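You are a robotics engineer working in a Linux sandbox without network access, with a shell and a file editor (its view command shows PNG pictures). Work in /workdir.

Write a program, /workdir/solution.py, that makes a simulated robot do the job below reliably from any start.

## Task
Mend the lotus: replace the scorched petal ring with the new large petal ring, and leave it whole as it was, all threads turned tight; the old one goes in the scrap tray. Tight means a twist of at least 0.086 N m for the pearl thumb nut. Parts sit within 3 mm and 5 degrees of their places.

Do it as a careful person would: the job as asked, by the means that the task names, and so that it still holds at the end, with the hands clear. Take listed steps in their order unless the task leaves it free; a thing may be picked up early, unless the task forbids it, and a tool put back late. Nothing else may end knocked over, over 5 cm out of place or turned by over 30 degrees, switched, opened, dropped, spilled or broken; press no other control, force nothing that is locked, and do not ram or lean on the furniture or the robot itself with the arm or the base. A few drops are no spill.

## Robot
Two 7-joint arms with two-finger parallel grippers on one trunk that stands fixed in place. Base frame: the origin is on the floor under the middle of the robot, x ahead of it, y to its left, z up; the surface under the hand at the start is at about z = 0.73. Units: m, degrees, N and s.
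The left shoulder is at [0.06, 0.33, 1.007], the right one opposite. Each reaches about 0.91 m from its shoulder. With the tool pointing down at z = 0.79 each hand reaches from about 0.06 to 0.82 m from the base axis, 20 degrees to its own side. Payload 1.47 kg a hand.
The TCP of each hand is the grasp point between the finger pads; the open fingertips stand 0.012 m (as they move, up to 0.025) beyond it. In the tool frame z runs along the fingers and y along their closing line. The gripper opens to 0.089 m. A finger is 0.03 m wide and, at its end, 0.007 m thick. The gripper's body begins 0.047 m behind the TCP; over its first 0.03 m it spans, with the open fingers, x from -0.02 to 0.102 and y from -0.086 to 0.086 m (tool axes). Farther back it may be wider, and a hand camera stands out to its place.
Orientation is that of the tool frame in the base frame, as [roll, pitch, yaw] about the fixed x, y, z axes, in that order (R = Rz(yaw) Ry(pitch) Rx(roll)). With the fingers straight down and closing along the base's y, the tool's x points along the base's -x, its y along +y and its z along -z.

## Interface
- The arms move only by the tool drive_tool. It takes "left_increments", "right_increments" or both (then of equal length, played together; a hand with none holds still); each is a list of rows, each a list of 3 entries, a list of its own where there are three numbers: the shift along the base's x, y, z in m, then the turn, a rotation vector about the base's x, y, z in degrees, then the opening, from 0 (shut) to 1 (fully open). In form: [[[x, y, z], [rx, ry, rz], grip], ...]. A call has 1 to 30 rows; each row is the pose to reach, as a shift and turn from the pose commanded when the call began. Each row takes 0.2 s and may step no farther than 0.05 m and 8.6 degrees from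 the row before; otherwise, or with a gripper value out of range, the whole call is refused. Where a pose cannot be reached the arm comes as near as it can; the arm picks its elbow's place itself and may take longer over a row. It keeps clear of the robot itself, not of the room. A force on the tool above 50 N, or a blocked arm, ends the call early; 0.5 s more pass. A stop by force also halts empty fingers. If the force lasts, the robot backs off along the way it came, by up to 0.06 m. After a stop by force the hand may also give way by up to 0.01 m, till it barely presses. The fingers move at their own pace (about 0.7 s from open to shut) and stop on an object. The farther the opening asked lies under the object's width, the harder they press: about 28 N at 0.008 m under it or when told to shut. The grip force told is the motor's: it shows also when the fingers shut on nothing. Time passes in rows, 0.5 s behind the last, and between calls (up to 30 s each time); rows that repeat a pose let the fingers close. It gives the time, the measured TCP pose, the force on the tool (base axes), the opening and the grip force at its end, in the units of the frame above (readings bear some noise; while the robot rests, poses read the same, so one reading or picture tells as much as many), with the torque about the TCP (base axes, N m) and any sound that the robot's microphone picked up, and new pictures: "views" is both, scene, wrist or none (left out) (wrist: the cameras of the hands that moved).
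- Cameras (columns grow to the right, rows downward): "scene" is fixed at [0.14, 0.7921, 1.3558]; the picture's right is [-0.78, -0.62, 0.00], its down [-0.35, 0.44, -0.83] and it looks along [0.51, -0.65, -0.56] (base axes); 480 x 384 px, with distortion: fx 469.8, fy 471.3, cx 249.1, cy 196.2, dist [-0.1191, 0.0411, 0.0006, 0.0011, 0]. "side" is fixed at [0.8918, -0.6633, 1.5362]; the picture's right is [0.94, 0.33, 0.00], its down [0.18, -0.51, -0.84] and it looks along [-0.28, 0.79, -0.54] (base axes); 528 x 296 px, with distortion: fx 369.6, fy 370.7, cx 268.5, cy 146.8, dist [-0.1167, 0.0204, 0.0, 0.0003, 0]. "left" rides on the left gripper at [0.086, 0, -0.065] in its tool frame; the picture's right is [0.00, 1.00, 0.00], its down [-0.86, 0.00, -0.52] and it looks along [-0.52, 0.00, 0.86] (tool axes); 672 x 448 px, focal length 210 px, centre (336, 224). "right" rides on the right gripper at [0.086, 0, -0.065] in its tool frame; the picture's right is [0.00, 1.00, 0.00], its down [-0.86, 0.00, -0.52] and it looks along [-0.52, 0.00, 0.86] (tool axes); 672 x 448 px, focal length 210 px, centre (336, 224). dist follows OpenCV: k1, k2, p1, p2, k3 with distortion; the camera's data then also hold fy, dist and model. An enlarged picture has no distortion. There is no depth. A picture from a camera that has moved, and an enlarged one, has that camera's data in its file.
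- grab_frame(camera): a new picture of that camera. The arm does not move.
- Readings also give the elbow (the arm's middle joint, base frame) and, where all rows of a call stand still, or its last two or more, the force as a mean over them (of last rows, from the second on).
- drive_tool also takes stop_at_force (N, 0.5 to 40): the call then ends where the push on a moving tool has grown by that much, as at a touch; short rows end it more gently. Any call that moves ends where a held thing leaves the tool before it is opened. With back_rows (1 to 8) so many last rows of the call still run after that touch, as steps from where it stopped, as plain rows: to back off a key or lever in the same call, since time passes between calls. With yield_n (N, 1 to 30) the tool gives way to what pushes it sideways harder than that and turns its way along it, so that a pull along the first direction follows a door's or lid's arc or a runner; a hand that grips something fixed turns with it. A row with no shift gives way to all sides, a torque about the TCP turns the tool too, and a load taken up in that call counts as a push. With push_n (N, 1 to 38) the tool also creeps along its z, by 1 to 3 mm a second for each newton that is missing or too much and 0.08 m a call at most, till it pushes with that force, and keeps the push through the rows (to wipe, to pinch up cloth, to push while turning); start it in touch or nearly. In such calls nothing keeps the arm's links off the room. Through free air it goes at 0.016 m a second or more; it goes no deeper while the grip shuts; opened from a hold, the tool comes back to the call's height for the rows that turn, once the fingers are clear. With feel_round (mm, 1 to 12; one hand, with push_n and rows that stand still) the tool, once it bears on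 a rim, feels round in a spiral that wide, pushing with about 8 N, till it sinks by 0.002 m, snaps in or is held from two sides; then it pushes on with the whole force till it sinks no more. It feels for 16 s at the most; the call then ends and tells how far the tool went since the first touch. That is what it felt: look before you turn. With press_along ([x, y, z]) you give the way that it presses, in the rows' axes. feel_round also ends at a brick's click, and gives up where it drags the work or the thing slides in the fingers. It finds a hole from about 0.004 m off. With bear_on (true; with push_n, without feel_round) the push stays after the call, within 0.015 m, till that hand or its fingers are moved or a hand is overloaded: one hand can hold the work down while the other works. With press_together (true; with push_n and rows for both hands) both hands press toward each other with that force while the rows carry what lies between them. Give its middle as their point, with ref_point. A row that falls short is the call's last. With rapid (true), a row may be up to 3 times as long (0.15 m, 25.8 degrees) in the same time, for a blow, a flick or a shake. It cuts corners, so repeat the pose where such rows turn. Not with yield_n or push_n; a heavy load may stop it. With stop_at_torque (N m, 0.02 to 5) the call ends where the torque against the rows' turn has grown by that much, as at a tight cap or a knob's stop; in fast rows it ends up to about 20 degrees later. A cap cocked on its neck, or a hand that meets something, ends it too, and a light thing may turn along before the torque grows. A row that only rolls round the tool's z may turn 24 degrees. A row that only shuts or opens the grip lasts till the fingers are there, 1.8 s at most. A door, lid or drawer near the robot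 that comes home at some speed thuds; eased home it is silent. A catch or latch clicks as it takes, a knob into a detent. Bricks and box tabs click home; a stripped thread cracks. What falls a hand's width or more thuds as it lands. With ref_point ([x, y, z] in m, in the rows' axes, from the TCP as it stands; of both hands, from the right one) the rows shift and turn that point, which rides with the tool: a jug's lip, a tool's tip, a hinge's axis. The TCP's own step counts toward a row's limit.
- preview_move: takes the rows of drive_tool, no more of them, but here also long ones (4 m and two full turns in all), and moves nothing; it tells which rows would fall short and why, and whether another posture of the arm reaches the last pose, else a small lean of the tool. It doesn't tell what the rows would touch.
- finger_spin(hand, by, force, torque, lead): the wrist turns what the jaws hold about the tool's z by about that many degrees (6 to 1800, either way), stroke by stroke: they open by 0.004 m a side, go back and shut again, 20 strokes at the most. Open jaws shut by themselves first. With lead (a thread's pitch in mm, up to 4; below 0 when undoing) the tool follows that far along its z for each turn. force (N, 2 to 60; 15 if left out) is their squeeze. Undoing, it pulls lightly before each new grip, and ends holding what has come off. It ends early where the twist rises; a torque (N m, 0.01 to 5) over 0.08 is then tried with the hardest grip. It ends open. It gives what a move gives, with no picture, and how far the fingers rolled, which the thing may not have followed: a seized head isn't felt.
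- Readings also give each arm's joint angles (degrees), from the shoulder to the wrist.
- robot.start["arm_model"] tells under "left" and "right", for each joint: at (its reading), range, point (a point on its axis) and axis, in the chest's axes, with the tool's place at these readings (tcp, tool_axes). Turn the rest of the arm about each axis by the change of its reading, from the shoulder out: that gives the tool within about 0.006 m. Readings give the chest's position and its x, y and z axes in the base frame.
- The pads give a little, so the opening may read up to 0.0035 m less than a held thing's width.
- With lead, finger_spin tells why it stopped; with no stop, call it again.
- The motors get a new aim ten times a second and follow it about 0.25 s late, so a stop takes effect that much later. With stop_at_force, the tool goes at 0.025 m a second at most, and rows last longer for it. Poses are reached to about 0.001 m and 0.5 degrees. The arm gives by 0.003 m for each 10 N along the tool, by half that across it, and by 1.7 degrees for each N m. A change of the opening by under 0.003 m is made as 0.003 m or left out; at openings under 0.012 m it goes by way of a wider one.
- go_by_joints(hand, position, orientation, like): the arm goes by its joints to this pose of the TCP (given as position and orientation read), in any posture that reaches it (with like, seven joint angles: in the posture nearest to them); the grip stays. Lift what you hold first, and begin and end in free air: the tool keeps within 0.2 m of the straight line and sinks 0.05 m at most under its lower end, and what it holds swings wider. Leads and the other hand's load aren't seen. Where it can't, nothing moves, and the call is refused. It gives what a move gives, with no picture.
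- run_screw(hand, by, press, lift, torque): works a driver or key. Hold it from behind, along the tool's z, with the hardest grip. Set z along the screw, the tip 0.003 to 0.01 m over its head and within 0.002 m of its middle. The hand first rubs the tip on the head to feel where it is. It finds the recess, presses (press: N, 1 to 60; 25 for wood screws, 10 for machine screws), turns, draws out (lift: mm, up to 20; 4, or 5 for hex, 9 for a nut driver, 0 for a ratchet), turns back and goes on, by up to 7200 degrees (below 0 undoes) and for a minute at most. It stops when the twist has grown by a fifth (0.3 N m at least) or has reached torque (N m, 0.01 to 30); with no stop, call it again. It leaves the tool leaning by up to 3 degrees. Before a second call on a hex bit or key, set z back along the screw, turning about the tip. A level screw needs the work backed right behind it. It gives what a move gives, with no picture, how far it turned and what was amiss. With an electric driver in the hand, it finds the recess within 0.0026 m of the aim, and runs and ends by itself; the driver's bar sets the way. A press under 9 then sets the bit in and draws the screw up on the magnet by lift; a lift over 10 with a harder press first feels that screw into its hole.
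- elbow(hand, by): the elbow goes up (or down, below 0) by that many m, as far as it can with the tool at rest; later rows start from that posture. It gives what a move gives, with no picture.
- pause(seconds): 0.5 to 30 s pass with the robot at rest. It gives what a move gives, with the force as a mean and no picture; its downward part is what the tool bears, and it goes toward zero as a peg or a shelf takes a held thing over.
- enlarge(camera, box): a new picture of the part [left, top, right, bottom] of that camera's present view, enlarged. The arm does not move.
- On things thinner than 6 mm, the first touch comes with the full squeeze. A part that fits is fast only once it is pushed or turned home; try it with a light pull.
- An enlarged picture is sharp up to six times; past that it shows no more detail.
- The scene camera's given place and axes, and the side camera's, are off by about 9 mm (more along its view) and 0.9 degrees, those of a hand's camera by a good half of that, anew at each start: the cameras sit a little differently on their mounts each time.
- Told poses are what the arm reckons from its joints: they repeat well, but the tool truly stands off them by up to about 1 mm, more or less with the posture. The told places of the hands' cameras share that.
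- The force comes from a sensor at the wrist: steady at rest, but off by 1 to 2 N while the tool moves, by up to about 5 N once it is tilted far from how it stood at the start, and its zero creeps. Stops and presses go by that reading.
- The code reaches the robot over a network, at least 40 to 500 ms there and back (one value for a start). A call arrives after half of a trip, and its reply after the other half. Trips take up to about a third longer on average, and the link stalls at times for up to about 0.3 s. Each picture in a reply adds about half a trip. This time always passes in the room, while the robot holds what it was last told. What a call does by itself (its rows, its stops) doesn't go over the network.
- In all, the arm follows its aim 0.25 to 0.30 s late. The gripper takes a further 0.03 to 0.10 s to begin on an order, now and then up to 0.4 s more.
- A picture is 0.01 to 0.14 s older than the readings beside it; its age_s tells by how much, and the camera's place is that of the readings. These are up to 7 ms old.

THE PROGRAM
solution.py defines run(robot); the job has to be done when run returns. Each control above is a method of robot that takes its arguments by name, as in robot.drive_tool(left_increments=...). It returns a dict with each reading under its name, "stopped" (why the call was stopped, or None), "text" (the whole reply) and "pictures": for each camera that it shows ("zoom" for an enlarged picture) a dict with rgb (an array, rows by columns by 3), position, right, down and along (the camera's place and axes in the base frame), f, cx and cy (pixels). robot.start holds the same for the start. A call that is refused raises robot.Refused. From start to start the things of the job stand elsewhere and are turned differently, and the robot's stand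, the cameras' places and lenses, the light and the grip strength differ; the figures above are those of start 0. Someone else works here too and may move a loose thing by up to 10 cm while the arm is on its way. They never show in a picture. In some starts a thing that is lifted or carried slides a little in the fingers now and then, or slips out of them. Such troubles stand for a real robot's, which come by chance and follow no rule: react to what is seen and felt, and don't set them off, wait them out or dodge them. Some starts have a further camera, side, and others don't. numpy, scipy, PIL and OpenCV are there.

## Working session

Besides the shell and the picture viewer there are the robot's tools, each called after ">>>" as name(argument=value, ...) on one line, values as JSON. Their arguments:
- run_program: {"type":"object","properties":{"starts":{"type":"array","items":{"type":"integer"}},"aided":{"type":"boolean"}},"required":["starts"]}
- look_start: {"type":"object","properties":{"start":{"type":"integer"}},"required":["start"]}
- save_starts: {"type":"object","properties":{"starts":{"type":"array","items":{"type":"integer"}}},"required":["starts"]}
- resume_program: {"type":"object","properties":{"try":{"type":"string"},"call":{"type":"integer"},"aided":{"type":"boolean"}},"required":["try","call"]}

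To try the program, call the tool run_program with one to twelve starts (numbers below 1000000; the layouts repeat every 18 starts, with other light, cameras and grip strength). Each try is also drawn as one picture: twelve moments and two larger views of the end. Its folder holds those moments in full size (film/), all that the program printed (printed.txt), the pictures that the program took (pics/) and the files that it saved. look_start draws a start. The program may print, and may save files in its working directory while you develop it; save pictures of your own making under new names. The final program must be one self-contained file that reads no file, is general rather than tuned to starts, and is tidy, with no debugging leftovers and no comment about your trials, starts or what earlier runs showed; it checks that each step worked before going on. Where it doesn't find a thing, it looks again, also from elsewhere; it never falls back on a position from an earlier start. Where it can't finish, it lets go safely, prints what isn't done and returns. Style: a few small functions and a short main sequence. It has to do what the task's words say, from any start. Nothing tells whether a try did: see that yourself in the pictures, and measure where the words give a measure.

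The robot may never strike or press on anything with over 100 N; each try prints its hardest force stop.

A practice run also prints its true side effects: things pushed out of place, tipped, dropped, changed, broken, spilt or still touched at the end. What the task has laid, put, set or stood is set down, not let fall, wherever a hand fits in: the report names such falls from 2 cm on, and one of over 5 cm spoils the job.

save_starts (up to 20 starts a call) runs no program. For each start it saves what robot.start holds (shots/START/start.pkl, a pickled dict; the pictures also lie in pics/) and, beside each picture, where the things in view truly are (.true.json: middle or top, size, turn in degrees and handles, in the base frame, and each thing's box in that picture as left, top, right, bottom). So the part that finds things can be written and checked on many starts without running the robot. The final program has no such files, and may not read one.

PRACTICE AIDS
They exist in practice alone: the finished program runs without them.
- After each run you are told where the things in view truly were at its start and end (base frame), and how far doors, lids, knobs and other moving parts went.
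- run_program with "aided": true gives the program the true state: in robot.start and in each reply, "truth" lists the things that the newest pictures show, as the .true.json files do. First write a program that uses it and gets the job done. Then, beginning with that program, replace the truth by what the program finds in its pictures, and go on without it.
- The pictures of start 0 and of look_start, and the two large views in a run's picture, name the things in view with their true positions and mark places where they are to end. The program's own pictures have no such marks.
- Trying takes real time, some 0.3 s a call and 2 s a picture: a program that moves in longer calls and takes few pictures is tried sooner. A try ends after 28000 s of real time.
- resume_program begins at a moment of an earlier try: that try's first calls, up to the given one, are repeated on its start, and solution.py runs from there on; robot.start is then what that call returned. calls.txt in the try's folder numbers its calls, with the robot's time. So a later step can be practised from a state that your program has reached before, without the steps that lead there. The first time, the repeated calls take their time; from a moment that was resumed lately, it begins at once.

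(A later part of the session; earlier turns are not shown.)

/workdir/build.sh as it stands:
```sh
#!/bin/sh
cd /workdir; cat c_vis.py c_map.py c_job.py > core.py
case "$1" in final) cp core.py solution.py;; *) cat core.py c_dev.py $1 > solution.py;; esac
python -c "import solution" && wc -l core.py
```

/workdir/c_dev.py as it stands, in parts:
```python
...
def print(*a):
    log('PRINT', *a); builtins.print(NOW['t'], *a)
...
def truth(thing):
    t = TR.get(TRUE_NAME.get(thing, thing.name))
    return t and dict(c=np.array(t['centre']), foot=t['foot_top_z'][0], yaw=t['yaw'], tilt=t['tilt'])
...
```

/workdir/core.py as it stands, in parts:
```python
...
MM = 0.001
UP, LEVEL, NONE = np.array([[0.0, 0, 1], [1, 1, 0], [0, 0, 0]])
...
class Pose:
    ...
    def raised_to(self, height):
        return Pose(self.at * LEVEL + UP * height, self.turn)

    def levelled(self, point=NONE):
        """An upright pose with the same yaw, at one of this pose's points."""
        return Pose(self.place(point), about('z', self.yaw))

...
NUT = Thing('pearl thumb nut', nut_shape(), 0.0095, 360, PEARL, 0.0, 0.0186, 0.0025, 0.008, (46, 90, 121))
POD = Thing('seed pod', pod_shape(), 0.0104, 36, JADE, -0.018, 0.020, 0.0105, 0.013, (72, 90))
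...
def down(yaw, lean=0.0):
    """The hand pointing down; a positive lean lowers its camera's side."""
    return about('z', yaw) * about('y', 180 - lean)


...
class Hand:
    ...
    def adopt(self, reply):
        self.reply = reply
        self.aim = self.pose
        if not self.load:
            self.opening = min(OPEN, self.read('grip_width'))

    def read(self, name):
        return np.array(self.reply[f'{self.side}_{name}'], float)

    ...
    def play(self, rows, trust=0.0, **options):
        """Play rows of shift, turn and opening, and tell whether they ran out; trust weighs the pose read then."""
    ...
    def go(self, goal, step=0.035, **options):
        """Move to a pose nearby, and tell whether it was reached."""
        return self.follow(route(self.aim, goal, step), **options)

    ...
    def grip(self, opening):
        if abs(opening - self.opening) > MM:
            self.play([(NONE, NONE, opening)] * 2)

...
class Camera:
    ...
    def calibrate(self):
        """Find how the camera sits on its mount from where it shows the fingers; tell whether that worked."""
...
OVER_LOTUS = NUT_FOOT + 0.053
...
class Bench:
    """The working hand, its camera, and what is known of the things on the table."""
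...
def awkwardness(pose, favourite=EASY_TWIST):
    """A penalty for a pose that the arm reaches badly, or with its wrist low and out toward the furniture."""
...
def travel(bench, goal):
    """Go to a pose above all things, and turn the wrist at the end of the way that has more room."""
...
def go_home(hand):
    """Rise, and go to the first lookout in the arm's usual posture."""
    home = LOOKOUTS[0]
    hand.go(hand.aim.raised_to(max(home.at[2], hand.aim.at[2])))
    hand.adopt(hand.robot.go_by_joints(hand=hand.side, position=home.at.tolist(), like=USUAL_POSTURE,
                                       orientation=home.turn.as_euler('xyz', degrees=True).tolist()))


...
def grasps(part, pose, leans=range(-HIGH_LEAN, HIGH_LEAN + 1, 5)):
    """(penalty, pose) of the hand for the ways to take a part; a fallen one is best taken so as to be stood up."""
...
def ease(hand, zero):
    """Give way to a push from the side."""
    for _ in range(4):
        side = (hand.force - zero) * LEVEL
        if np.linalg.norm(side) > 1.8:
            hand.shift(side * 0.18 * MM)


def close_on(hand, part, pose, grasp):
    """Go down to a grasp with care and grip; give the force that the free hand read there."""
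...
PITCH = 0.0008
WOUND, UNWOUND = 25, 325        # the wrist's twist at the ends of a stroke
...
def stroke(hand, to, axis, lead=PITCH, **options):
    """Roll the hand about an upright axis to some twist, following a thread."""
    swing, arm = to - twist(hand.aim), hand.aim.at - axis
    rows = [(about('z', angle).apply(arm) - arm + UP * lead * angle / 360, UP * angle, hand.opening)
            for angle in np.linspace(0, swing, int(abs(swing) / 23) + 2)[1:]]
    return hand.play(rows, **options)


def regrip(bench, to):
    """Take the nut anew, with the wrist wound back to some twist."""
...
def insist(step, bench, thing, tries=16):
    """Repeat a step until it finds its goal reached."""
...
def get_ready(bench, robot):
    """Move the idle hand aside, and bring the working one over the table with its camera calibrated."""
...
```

>>> run_program(starts=[38], aided=true)

```text
start 38: the program ran to its end; ended at 283 s after 245 calls; force stops 0; side effects: none; picture: runs/029_start38/film.png
truly, at the start (base frame, m): large petal ring middle [0.766, 0.169, 0.741], turned -164.0 degrees; silver petal ring middle [0.648, 0.08, 0.804], turned -67.0 degrees; small petal ring middle [0.648, 0.08, 0.813], turned -90.0 degrees; gilt stamen crown middle [0.648, 0.08, 0.822], turned -67.0 degrees; jade seed pod middle [0.648, 0.08, 0.831], turned -90.0 degrees; pearl thumb nut middle [0.648, 0.08, 0.851], turned -90.0 degrees; scorched petal ring middle [0.648, 0.08, 0.795], turned -90.0 degrees; scrap dish top [0.577, -0.038, 0.734], turned -69.0 degrees
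truly, at the end (base frame, m): large petal ring middle [0.766, 0.169, 0.741], turned -164.0 degrees; silver petal ring middle [0.648, 0.08, 0.804], turned -68.0 degrees; small petal ring middle [0.648, 0.08, 0.813], turned -91.0 degrees; gilt stamen crown middle [0.648, 0.08, 0.822], turned -69.0 degrees; jade seed pod middle [0.648, 0.08, 0.831], turned -92.0 degrees; pearl thumb nut middle [0.648, 0.08, 0.851], turned -108.0 degrees; scorched petal ring middle [0.648, 0.08, 0.795], turned -90.0 degrees; scrap dish top [0.577, -0.038, 0.734], turned -69.0 degrees; scrap tray middle [0.577, -0.038, 0.742], turned -69.0 degrees; long roller middle [0.625, -0.241, 0.761], turned -180.0 degrees
65.4 zero -0.001 sd 0.003
76.3 TQ hand 118.2 first 0.09 mean 0.007 fz 0.8 nut -92.0 pod -90.0  False
86.1 TQ hand 116.1 first 0.12 mean 0.021 fz 0.0 nut -93.0 pod -90.0  False
96.0 TQ hand 110.9 first 0.11 mean -0.014 fz 0.0 nut -95.0 pod -90.0  False
106.5 TQ hand 101.1 first 0.12 mean 0.015 fz -0.2 nut -95.0 pod -90.0  False
116.8 TQ hand 91.1 first 0.19 mean 0.062 fz -0.2 nut -101.0 pod -90.0  False
127.2 TQ hand 81.1 first 0.18 mean 0.073 fz -0.1 nut -106.0 pod -91.0  False
138.4 TQ hand 61.1 first 0.09 mean -0.003 fz 0.7 nut -106.0 pod -91.0  False
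149.5 TQ hand 41.0 first 0.1 mean 0.002 fz 0.3 nut -106.0 pod -91.0  False
160.5 TQ hand 21.2 first 0.19 mean 0.068 fz -0.1 nut -107.0 pod -91.0  False
171.5 TQ hand 0.9 first 0.05 mean -0.033 fz 0.0 nut -107.0 pod -91.0  False
182.7 TQ hand -19.1 first 0.1 mean -0.008 fz -0.4 nut -107.0 pod -91.0  False
193.7 TQ hand -38.8 first 0.21 mean 0.075 fz 0.1 nut -107.0 pod -91.0  False
204.7 TQ hand -58.9 first 0.03 mean -0.028 fz -0.1 nut -107.0 pod -91.0  False
215.8 TQ hand -78.9 first 0.11 mean -0.002 fz -0.1 nut -108.0 pod -91.0  False
227.1 TQ hand -98.6 first 0.21 mean 0.085 fz 0.2 nut -108.0 pod -91.0  False
238.0 TQ hand -119.1 first 0.04 mean -0.039 fz 0.8 nut -108.0 pod -91.0  False
249.1 TQ hand -139.0 first 0.09 mean 0.032 fz 0.6 nut -108.0 pod -92.0  False
277.8 zero after 0.001
```

```bash
cd /workdir && cat > x_torque.py <<'E'


def MAIN(robot):
    bench = Bench(robot); hand = bench.hand
    if robot.start['time_s'] < 1: get_ready(bench, robot)
    else: bench.camera.calibrate()
    insist(find_lotus, bench, NUT)
    hand.grip(NUT.width + 0.012)
    pose = bench.seats[NUT]
    _, grasp = min(grasps(NUT, pose.levelled(), [0]), key=lambda o: o[0] + awkwardness(o[1], 200))
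    travel(bench, grasp.raised_to(OVER_LOTUS))
    zero = close_on(hand, NUT, pose, grasp); ease(hand, zero)
    hand.load = None; hand.grip(0.03)
    def turn(step):
        hand.play([(-UP * PITCH * step / 360, -UP * step, hand.opening)])
        return hand.read('wrist_torque')[2]
    t0 = np.mean([robot.pause(seconds=0.5)['left_wrist_torque'][2] for _ in range(10)])
    print('zero', round(t0, 3), 'air', [round(float(turn(s) - t0), 2) for s in [3] * 6 + [-3] * 6])
    hand.grip(0.005)
    for steps in ([-3] * 16, [3] * 24):
        out = []
        for s in steps:
            t = turn(s) - t0; robot.grab_frame(camera='left')
            out.append(f"{truth(NUT)['yaw']:.0f}:{t:.2f}/{truth(POD)['yaw']:.0f}")
        print(' '.join(out))
    hand.grip(0.03); go_home(hand)
E
./build.sh x_torque.py
```

```text
1309 core.py
```

>>> resume_program(try="025_start38", call=408, aided=true)

```text
start 38: the program ran to its end; ended at 844 s after 121 calls; force stops 0; side effects: none; picture: runs/030_start38/film.png
truly, at the start (base frame, m): large petal ring middle [0.766, 0.169, 0.741], turned -164.0 degrees; silver petal ring middle [0.648, 0.08, 0.804], turned -67.0 degrees; small petal ring middle [0.648, 0.08, 0.813], turned -90.0 degrees; gilt stamen crown middle [0.648, 0.08, 0.822], turned -67.0 degrees; jade seed pod middle [0.648, 0.08, 0.831], turned -90.0 degrees; pearl thumb nut middle [0.648, 0.08, 0.851], turned -90.0 degrees; scorched petal ring middle [0.648, 0.08, 0.795], turned -90.0 degrees; scrap dish top [0.577, -0.038, 0.734], turned -69.0 degrees
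truly, at the end (base frame, m): large petal ring middle [0.648, 0.08, 0.795], turned -1.0 degrees; silver petal ring middle [0.648, 0.08, 0.804], turned -70.0 degrees; small petal ring middle [0.648, 0.08, 0.813], turned -48.0 degrees; gilt stamen crown middle [0.648, 0.08, 0.822], turned -72.0 degrees; jade seed pod middle [0.648, 0.08, 0.831], turned -97.0 degrees; pearl thumb nut middle [0.648, 0.08, 0.851], turned 153.0 degrees; scorched petal ring middle [0.576, -0.038, 0.743], turned -53.0 degrees; scrap dish top [0.577, -0.038, 0.734], turned -69.0 degrees; scrap tray middle [0.577, -0.038, 0.742], turned -69.0 degrees; long roller middle [0.625, -0.241, 0.761], turned -180.0 degrees
793.6 zero 0.03 air [0.01, -0.0, -0.01, -0.0, -0.01, -0.01, -0.0, 0.01, -0.01, -0.01, -0.0, 0.01]
811.1 169:-0.06/-90 172:-0.03/-90 175:-0.05/-89 175:-0.02/-91 179:-0.04/-90 -179:-0.02/-90 -175:-0.01/-90 -173:-0.02/-89 -170:-0.02/-89 -167:-0.01/-89 -163:-0.00/-89 -160:-0.02/-89 -157:-0.01/-89 -155:-0.02/-89 -152:-0.00/-89 -149:-0.01/-89
835.4 -151:0.01/-89 -155:0.01/-89 -157:0.01/-89 -161:0.01/-89 -164:0.02/-89 -166:0.01/-89 -170:0.01/-89 -172:0.01/-89 -176:0.02/-90 -178:0.03/-90 178:0.04/-90 176:0.02/-90 173:0.07/-91 170:0.09/-91 167:0.09/-92 165:0.10/-92 163:0.12/-93 161:0.09/-93 159:0.14/-94 157:0.16/-95 155:0.13/-95 154:0.14/-96 153:0.16/-96 153:0.11/-97
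```

>>> run_program(starts=[38], aided=true)

```text
start 38: the program ran to its end; ended at 107 s after 125 calls; force stops 0; side effects: none; picture: runs/031_start38/film.png
truly, at the start (base frame, m): large petal ring middle [0.766, 0.169, 0.741], turned -164.0 degrees; silver petal ring middle [0.648, 0.08, 0.804], turned -67.0 degrees; small petal ring middle [0.648, 0.08, 0.813], turned -90.0 degrees; gilt stamen crown middle [0.648, 0.08, 0.822], turned -67.0 degrees; jade seed pod middle [0.648, 0.08, 0.831], turned -90.0 degrees; pearl thumb nut middle [0.648, 0.08, 0.851], turned -90.0 degrees; scorched petal ring middle [0.648, 0.08, 0.795], turned -90.0 degrees; scrap dish top [0.577, -0.038, 0.734], turned -69.0 degrees
truly, at the end (base frame, m): large petal ring middle [0.766, 0.169, 0.741], turned -164.0 degrees; silver petal ring middle [0.648, 0.08, 0.804], turned -70.0 degrees; small petal ring middle [0.648, 0.08, 0.813], turned -93.0 degrees; gilt stamen crown middle [0.648, 0.08, 0.822], turned -72.0 degrees; jade seed pod middle [0.648, 0.08, 0.831], turned -96.0 degrees; pearl thumb nut middle [0.648, 0.08, 0.851], turned -98.0 degrees; scorched petal ring middle [0.648, 0.08, 0.795], turned -91.0 degrees; scrap dish top [0.577, -0.038, 0.734], turned -69.0 degrees; scrap tray middle [0.577, -0.038, 0.742], turned -69.0 degrees; long roller middle [0.625, -0.241, 0.761], turned -180.0 degrees
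58.1 zero 0.005 air [-0.03, -0.01, -0.01, -0.01, -0.01, 0.01, -0.01, -0.01, -0.01, -0.01, -0.01, -0.01]
75.3 -87:-0.03/-90 -84:-0.03/-90 -81:-0.03/-90 -78:-0.06/-90 -75:-0.04/-90 -72:-0.03/-90 -69:-0.03/-90 -66:-0.03/-90 -63:-0.04/-90 -60:-0.01/-90 -57:-0.03/-89 -54:-0.03/-89 -51:-0.03/-89 -48:-0.03/-89 -45:-0.01/-89 -42:-0.01/-89
99.5 -45:0.01/-89 -48:0.01/-89 -51:0.01/-89 -54:0.01/-89 -57:0.01/-89 -60:0.02/-90 -63:-0.01/-90 -66:0.01/-90 -69:0.01/-91 -72:0.01/-91 -75:0.01/-91 -78:0.02/-91 -81:0.04/-92 -84:0.04/-92 -87:0.05/-93 -90:0.06/-93 -93:0.10/-93 -95:0.07/-94 -96:0.07/-94 -96:0.06/-95 -96:0.05/-95 -96:0.05/-95 -97:0.10/-95 -98:0.08/-96
```

```bash
cd /workdir && cat > x_torque2.py <<'E'


def MAIN(robot):
    rng = np.random.default_rng(int(abs(robot.start['left_position'][1] * 1e6)))
    bench = Bench(robot); hand = bench.hand
    get_ready(bench, robot)
    insist(find_lotus, bench, NUT)
    hand.grip(NUT.width + 0.012)
    pose = bench.seats[NUT]
    _, grasp = min(grasps(NUT, pose.levelled(), [0]), key=lambda o: o[0] + awkwardness(o[1]))
    travel(bench, grasp.raised_to(OVER_LOTUS))
    zero = close_on(hand, NUT, pose, grasp); ease(hand, zero)
    height = hand.aim.at[2]
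    def state():
        robot.grab_frame(camera='left'); return truth(NUT)['yaw'], truth(POD)['yaw']
    for T in [0.13, 0.16, 0.19] * 4:
        hand.load = None; hand.grip(NUT.width + 0.009); hand.go(Pose(bench.stem, down(hand.aim.yaw)).raised_to(height))
        regrip(bench, WOUND)
        back = rng.choice([25, 40, 90, 140, 200, 290])
        stroke(hand, WOUND + back, hand.aim.at)
        n0, p0 = state(); hand.load = None
        hand.adopt(robot.finger_spin(hand='left', by=1100, force=20, lead=PITCH / MM, torque=T))
        r = hand.reply; n1, p1 = state()
        print(f"T {T} back {back} nut {n0:.0f}>{n1:.0f} pod {p0:.0f}>{p1:.0f}", 'ROSE' if 'rose to the torque' in str(r['stopped']) else str(r['stopped'])[:90], r.get('fingers rolled'), r.get('strokes'), 'CRACK' if 'crack' in r['text'] else '')
    for T in (0.22, 0.26, 0.3, 0.4):
        hand.adopt(robot.finger_spin(hand='left', by=200, force=20, lead=PITCH / MM, torque=T))
        r = hand.reply; n1, p1 = state()
        print(f"T {T} nut {n1:.0f} pod {p1:.0f}", 'ROSE' if 'rose to the torque' in str(r['stopped']) else str(r['stopped'])[:90], r.get('fingers rolled'), r.get('strokes'), 'CRACK' if 'crack' in r['text'] else '')
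    hand.grip(0.03); go_home(hand)
E
./build.sh x_torque2.py
```

```text
1309 core.py
```

>>> run_program(starts=[38,37,41,46], aided=true)

```text
start 38: the program ran to its end; ended at 418 s after 136 calls; force stops 0; side effects: none; picture: runs/032_start38/film.png
truly, at the start (base frame, m): large petal ring middle [0.766, 0.169, 0.741], turned -164.0 degrees; silver petal ring middle [0.648, 0.08, 0.804], turned -67.0 degrees; small petal ring middle [0.648, 0.08, 0.813], turned -90.0 degrees; gilt stamen crown middle [0.648, 0.08, 0.822], turned -67.0 degrees; jade seed pod middle [0.648, 0.08, 0.831], turned -90.0 degrees; pearl thumb nut middle [0.648, 0.08, 0.851], turned -90.0 degrees; scorched petal ring middle [0.648, 0.08, 0.795], turned -90.0 degrees; scrap dish top [0.577, -0.038, 0.734], turned -69.0 degrees
truly, at the end (base frame, m): large petal ring middle [0.766, 0.169, 0.741], turned -164.0 degrees; silver petal ring middle [0.648, 0.08, 0.804], turned -73.0 degrees; small petal ring middle [0.648, 0.08, 0.813], turned -98.0 degrees; gilt stamen crown middle [0.648, 0.08, 0.822], turned -79.0 degrees; jade seed pod middle [0.648, 0.08, 0.831], turned -105.0 degrees; pearl thumb nut middle [0.648, 0.08, 0.851], turned -119.0 degrees; scorched petal ring middle [0.648, 0.08, 0.795], turned -93.0 degrees; scrap dish top [0.577, -0.038, 0.734], turned -69.0 degrees; scrap tray middle [0.577, -0.038, 0.742], turned -69.0 degrees; long roller middle [0.625, -0.241, 0.761], turned -180.0 degrees
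58.0 T 0.13 back 40 nut -50>-102 pod -90>-91 ROSE 53.0 3 
84.7 T 0.16 back 290 nut -174>-105 pod -91>-91 ROSE 252.0 3 
108.0 T 0.19 back 200 nut 95>-106 pod -91>-91 ROSE 160.0 3 
126.5 T 0.13 back 40 nut -68>-94 pod -90>-91 ROSE 20.0 2 
148.7 T 0.16 back 140 nut 39>-105 pod -91>-91 ROSE 110.0 3 
169.7 T 0.19 back 90 nut -16>-106 pod -91>-92 ROSE 62.0 3 
190.6 T 0.13 back 90 nut -17>-101 pod -92>-93 ROSE 62.0 3 
210.9 T 0.16 back 90 nut -13>-105 pod -92>-93 ROSE 63.0 3 
232.0 T 0.19 back 90 nut -16>-106 pod -93>-94 ROSE 62.0 3 
252.4 T 0.13 back 90 nut -17>-105 pod -94>-95 ROSE 62.0 3 
275.8 T 0.16 back 200 nut 95>-106 pod -95>-95 ROSE 174.0 3 
301.4 T 0.19 back 290 nut -176>-107 pod -95>-95 ROSE 260.0 3 
338.0 T 0.22 nut -112 pod -100 None 200.0 6 
355.9 T 0.26 nut -114 pod -102 None 200.0 2 
384.2 T 0.3 nut -117 pod -103 None 200.0 3 
411.3 T 0.4 nut -119 pod -105 None 200.0 4

start 37: the program ran to its end; ended at 432 s after 145 calls; force stops 0; side effects: none; picture: runs/032_start37/film.png
truly, at the start (base frame, m): large petal ring middle [0.592, 0.103, 0.739], turned -9.0 degrees; silver petal ring middle [0.698, 0.08, 0.804], turned -67.0 degrees; small petal ring middle [0.698, 0.08, 0.813], turned -90.0 degrees; gilt stamen crown middle [0.698, 0.08, 0.822], turned -67.0 degrees; jade seed pod middle [0.698, 0.08, 0.831], turned -90.0 degrees; pearl thumb nut middle [0.698, 0.08, 0.851], turned -90.0 degrees; scorched petal ring middle [0.698, 0.08, 0.795], turned -90.0 degrees; scrap dish top [0.665, -0.042, 0.734], turned -79.0 degrees; index card middle [0.31, 0.62, 0.926], turned 0.0 degrees
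truly, at the end (base frame, m): large petal ring middle [0.592, 0.103, 0.739], turned -9.0 degrees; silver petal ring middle [0.698, 0.08, 0.804], turned -71.0 degrees; small petal ring middle [0.698, 0.08, 0.813], turned -96.0 degrees; gilt stamen crown middle [0.698, 0.08, 0.822], turned -75.0 degrees; jade seed pod middle [0.698, 0.08, 0.831], turned -100.0 degrees; pearl thumb nut middle [0.698, 0.08, 0.851], turned -118.0 degrees; scorched petal ring middle [0.698, 0.08, 0.795], turned -92.0 degrees; scrap dish top [0.665, -0.042, 0.734], turned -79.0 degrees; scrap tray middle [0.665, -0.042, 0.742], turned -79.0 degrees
73.6 T 0.13 back 25 nut -65>-100 pod -90>-91 ROSE 12.0 2 
95.0 T 0.16 back 40 nut -62>-101 pod -91>-91 ROSE 31.0 2 
119.8 T 0.19 back 200 nut 98>-106 pod -91>-91 ROSE 163.0 3 
138.7 T 0.13 back 25 nut -106>-106 pod -91>-91 ROSE 1.0 2 
163.2 T 0.16 back 200 nut 68>-105 pod -91>-91 ROSE 163.0 3 
185.8 T 0.19 back 90 nut -15>-106 pod -91>-92 ROSE 63.0 3 
210.1 T 0.13 back 200 nut 95>-98 pod -91>-92 ROSE 163.0 3 
232.8 T 0.16 back 90 nut -10>-105 pod -91>-92 ROSE 63.0 3 
259.5 T 0.19 back 290 nut -175>-106 pod -92>-92 ROSE 255.0 3 
284.7 T 0.13 back 200 nut 95>-99 pod -92>-92 ROSE 162.0 3 
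312.1 T 0.16 back 290 nut -171>-105 pod -92>-92 ROSE 255.0 3 
336.8 T 0.19 back 200 nut 95>-107 pod -92>-92 ROSE 163.0 3 
348.4 T 0.22 nut -108 pod -93 ROSE 1.0 2 
377.5 T 0.26 nut -113 pod -97 None 200.0 4 
405.2 T 0.3 nut -116 pod -99 None 200.0 3 
423.2 T 0.4 nut -118 pod -100 None 200.0 3

start 41: the program ran to its end; ended at 392 s after 138 calls; force stops 0; side effects: none; picture: runs/032_start41/film.png
truly, at the start (base frame, m): large petal ring middle [0.622, 0.213, 0.741], turned -22.0 degrees; silver petal ring middle [0.648, 0.08, 0.804], turned -67.0 degrees; small petal ring middle [0.648, 0.08, 0.813], turned -90.0 degrees; gilt stamen crown middle [0.648, 0.08, 0.822], turned -67.0 degrees; jade seed pod middle [0.648, 0.08, 0.831], turned -90.0 degrees; pearl thumb nut middle [0.648, 0.08, 0.851], turned -90.0 degrees; scorched petal ring middle [0.648, 0.08, 0.795], turned -90.0 degrees; scrap dish top [0.694, -0.072, 0.734], turned -94.0 degrees; index card middle [0.26, 0.62, 0.926], turned 0.0 degrees; long roller middle [0.625, -0.241, 0.761], turned -180.0 degrees
truly, at the end (base frame, m): large petal ring middle [0.622, 0.213, 0.741], turned -22.0 degrees; silver petal ring middle [0.648, 0.08, 0.804], turned -72.0 degrees; small petal ring middle [0.648, 0.08, 0.813], turned -97.0 degrees; gilt stamen crown middle [0.648, 0.08, 0.822], turned -77.0 degrees; jade seed pod middle [0.648, 0.08, 0.831], turned -102.0 degrees; pearl thumb nut middle [0.648, 0.08, 0.851], turned -114.0 degrees; scorched petal ring middle [0.648, 0.08, 0.795], turned -92.0 degrees; scrap dish top [0.694, -0.072, 0.734], turned -94.0 degrees; long roller middle [0.625, -0.241, 0.761], turned -180.0 degrees
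64.2 T 0.13 back 200 nut 110>-99 pod -90>-90 ROSE 212.0 4 
85.6 T 0.16 back 90 nut -12>-105 pod -90>-91 ROSE 62.0 3 
110.9 T 0.19 back 290 nut -175>-106 pod -91>-91 ROSE 252.0 3 
136.3 T 0.13 back 290 nut -176>-100 pod -91>-91 ROSE 260.0 3 
158.7 T 0.16 back 140 nut 38>-105 pod -91>-91 ROSE 110.0 3 
198.6 T 0.19 back 90 nut -16>-109 pod -91>-94 ROSE 113.0 5 
215.7 T 0.13 back 40 nut -95>-98 pod -93>-93 ROSE 1.0 2 
240.7 T 0.16 back 290 nut -172>-106 pod -93>-93 ROSE 260.0 3 
259.6 T 0.19 back 25 nut -82>-104 pod -93>-94 ROSE 10.0 2 
281.8 T 0.13 back 140 nut 35>-101 pod -94>-94 ROSE 127.0 3 
302.0 T 0.16 back 90 nut -13>-106 pod -94>-95 ROSE 62.0 3 
320.9 T 0.19 back 40 nut -67>-105 pod -94>-96 ROSE 30.0 2 
332.7 T 0.22 nut -107 pod -96 ROSE 1.0 2 
351.4 T 0.26 nut -110 pod -99 None 200.0 2 
369.3 T 0.3 nut -113 pod -100 None 200.0 2 
386.9 T 0.4 nut -114 pod -102 None 200.0 2

start 46: the program ran to its end; ended at 426 s after 137 calls; force stops 0; side effects: none; picture: runs/032_start46/film.png
truly, at the start (base frame, m): large petal ring middle [0.708, 0.135, 0.739], turned 0.0 degrees; silver petal ring middle [0.598, 0.08, 0.804], turned -67.0 degrees; small petal ring middle [0.598, 0.08, 0.813], turned -90.0 degrees; gilt stamen crown middle [0.598, 0.08, 0.822], turned -67.0 degrees; jade seed pod middle [0.598, 0.08, 0.831], turned -90.0 degrees; pearl thumb nut middle [0.598, 0.08, 0.851], turned -90.0 degrees; scorched petal ring middle [0.598, 0.08, 0.795], turned -90.0 degrees; scrap dish top [0.493, 0.01, 0.734], turned -87.0 degrees; long roller middle [0.575, -0.241, 0.761], turned -180.0 degrees; scrap tray middle [0.493, 0.01, 0.742], turned -87.0 degrees
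truly, at the end (base frame, m): large petal ring middle [0.708, 0.135, 0.739], turned 0.0 degrees; silver petal ring middle [0.598, 0.08, 0.804], turned -71.0 degrees; small petal ring middle [0.598, 0.08, 0.813], turned -96.0 degrees; gilt stamen crown middle [0.598, 0.08, 0.822], turned -76.0 degrees; jade seed pod middle [0.598, 0.08, 0.831], turned -101.0 degrees; pearl thumb nut middle [0.598, 0.08, 0.851], turned -116.0 degrees; scorched petal ring middle [0.598, 0.08, 0.795], turned -92.0 degrees; scrap dish top [0.493, 0.01, 0.734], turned -87.0 degrees; scrap tray middle [0.493, 0.01, 0.742], turned -87.0 degrees; long roller middle [0.575, -0.241, 0.761], turned -180.0 degrees; roller rest middle [0.61, -0.24, 0.746], turned -90.0 degrees; short roller middle [0.647, -0.23, 0.761], turned -180.0 degrees
69.7 T 0.13 back 140 nut 50>-95 pod -90>-90 ROSE 152.0 4 
92.4 T 0.16 back 40 nut -63>-104 pod -90>-91 ROSE 30.0 2 
120.9 T 0.19 back 290 nut -176>-107 pod -90>-91 ROSE 252.0 3 
141.8 T 0.13 back 40 nut -68>-94 pod -90>-91 ROSE 20.0 2 
166.5 T 0.16 back 140 nut 37>-105 pod -91>-91 ROSE 126.0 3 
194.5 T 0.19 back 290 nut -177>-107 pod -91>-91 ROSE 260.0 3 
220.7 T 0.13 back 200 nut 92>-100 pod -91>-91 ROSE 181.0 3 
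242.4 T 0.16 back 40 nut -64>-103 pod -91>-92 ROSE 30.0 2 
263.2 T 0.19 back 25 nut -81>-105 pod -91>-92 ROSE 10.0 2 
286.0 T 0.13 back 90 nut -17>-101 pod -92>-93 ROSE 80.0 3 
311.1 T 0.16 back 140 nut 35>-105 pod -93>-93 ROSE 125.0 3 
331.9 T 0.19 back 25 nut -83>-103 pod -92>-93 ROSE 10.0 2 
343.8 T 0.22 nut -106 pod -93 ROSE 1.0 2 
371.6 T 0.26 nut -111 pod -97 None 200.0 3 
400.2 T 0.3 nut -114 pod -99 None 200.0 4 
419.4 T 0.4 nut -116 pod -101 None 200.0 2
```

```bash
cd /workdir && cat build.sh && grep -n "TIGHT" c_*.py && wc -l c_vis.py c_map.py c_job.py
```

```text
#!/bin/sh
cd /workdir; cat c_vis.py c_map.py c_job.py > core.py
case "$1" in final) cp core.py solution.py;; *) cat core.py c_dev.py $1 > solution.py;; esac
python -c "import solution" && wc -l core.py
c_job.py:617:TIGHT = 0.13                    # N m, half as much again as the task asks
c_job.py:690:            hand.adopt(hand.robot.finger_spin(hand=hand.side, by=1100, force=20, lead=PITCH / MM, torque=TIGHT))
c_job_v1.py:489:TIGHT = 0.13                    # N m, half as much again as the task asks
c_job_v1.py:562:            hand.adopt(hand.robot.finger_spin(hand=hand.side, by=1100, force=20, lead=PITCH / MM, torque=TIGHT))
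c_job_v2.py:523:TIGHT = 0.13                    # N m, half as much again as the task asks
c_job_v2.py:596:            hand.adopt(hand.robot.finger_spin(hand=hand.side, by=1100, force=20, lead=PITCH / MM, torque=TIGHT))
c_job_v3.py:585:TIGHT = 0.13                    # N m, half as much again as the task asks
c_job_v3.py:658:            hand.adopt(hand.robot.finger_spin(hand=hand.side, by=1100, force=20, lead=PITCH / MM, torque=TIGHT))
c_job_v4.py:607:TIGHT = 0.13                    # N m, half as much again as the task asks
c_job_v4.py:680:            hand.adopt(hand.robot.finger_spin(hand=hand.side, by=1100, force=20, lead=PITCH / MM, torque=TIGHT))
  398 c_vis.py
   80 c_map.py
  831 c_job.py
 1309 total
```

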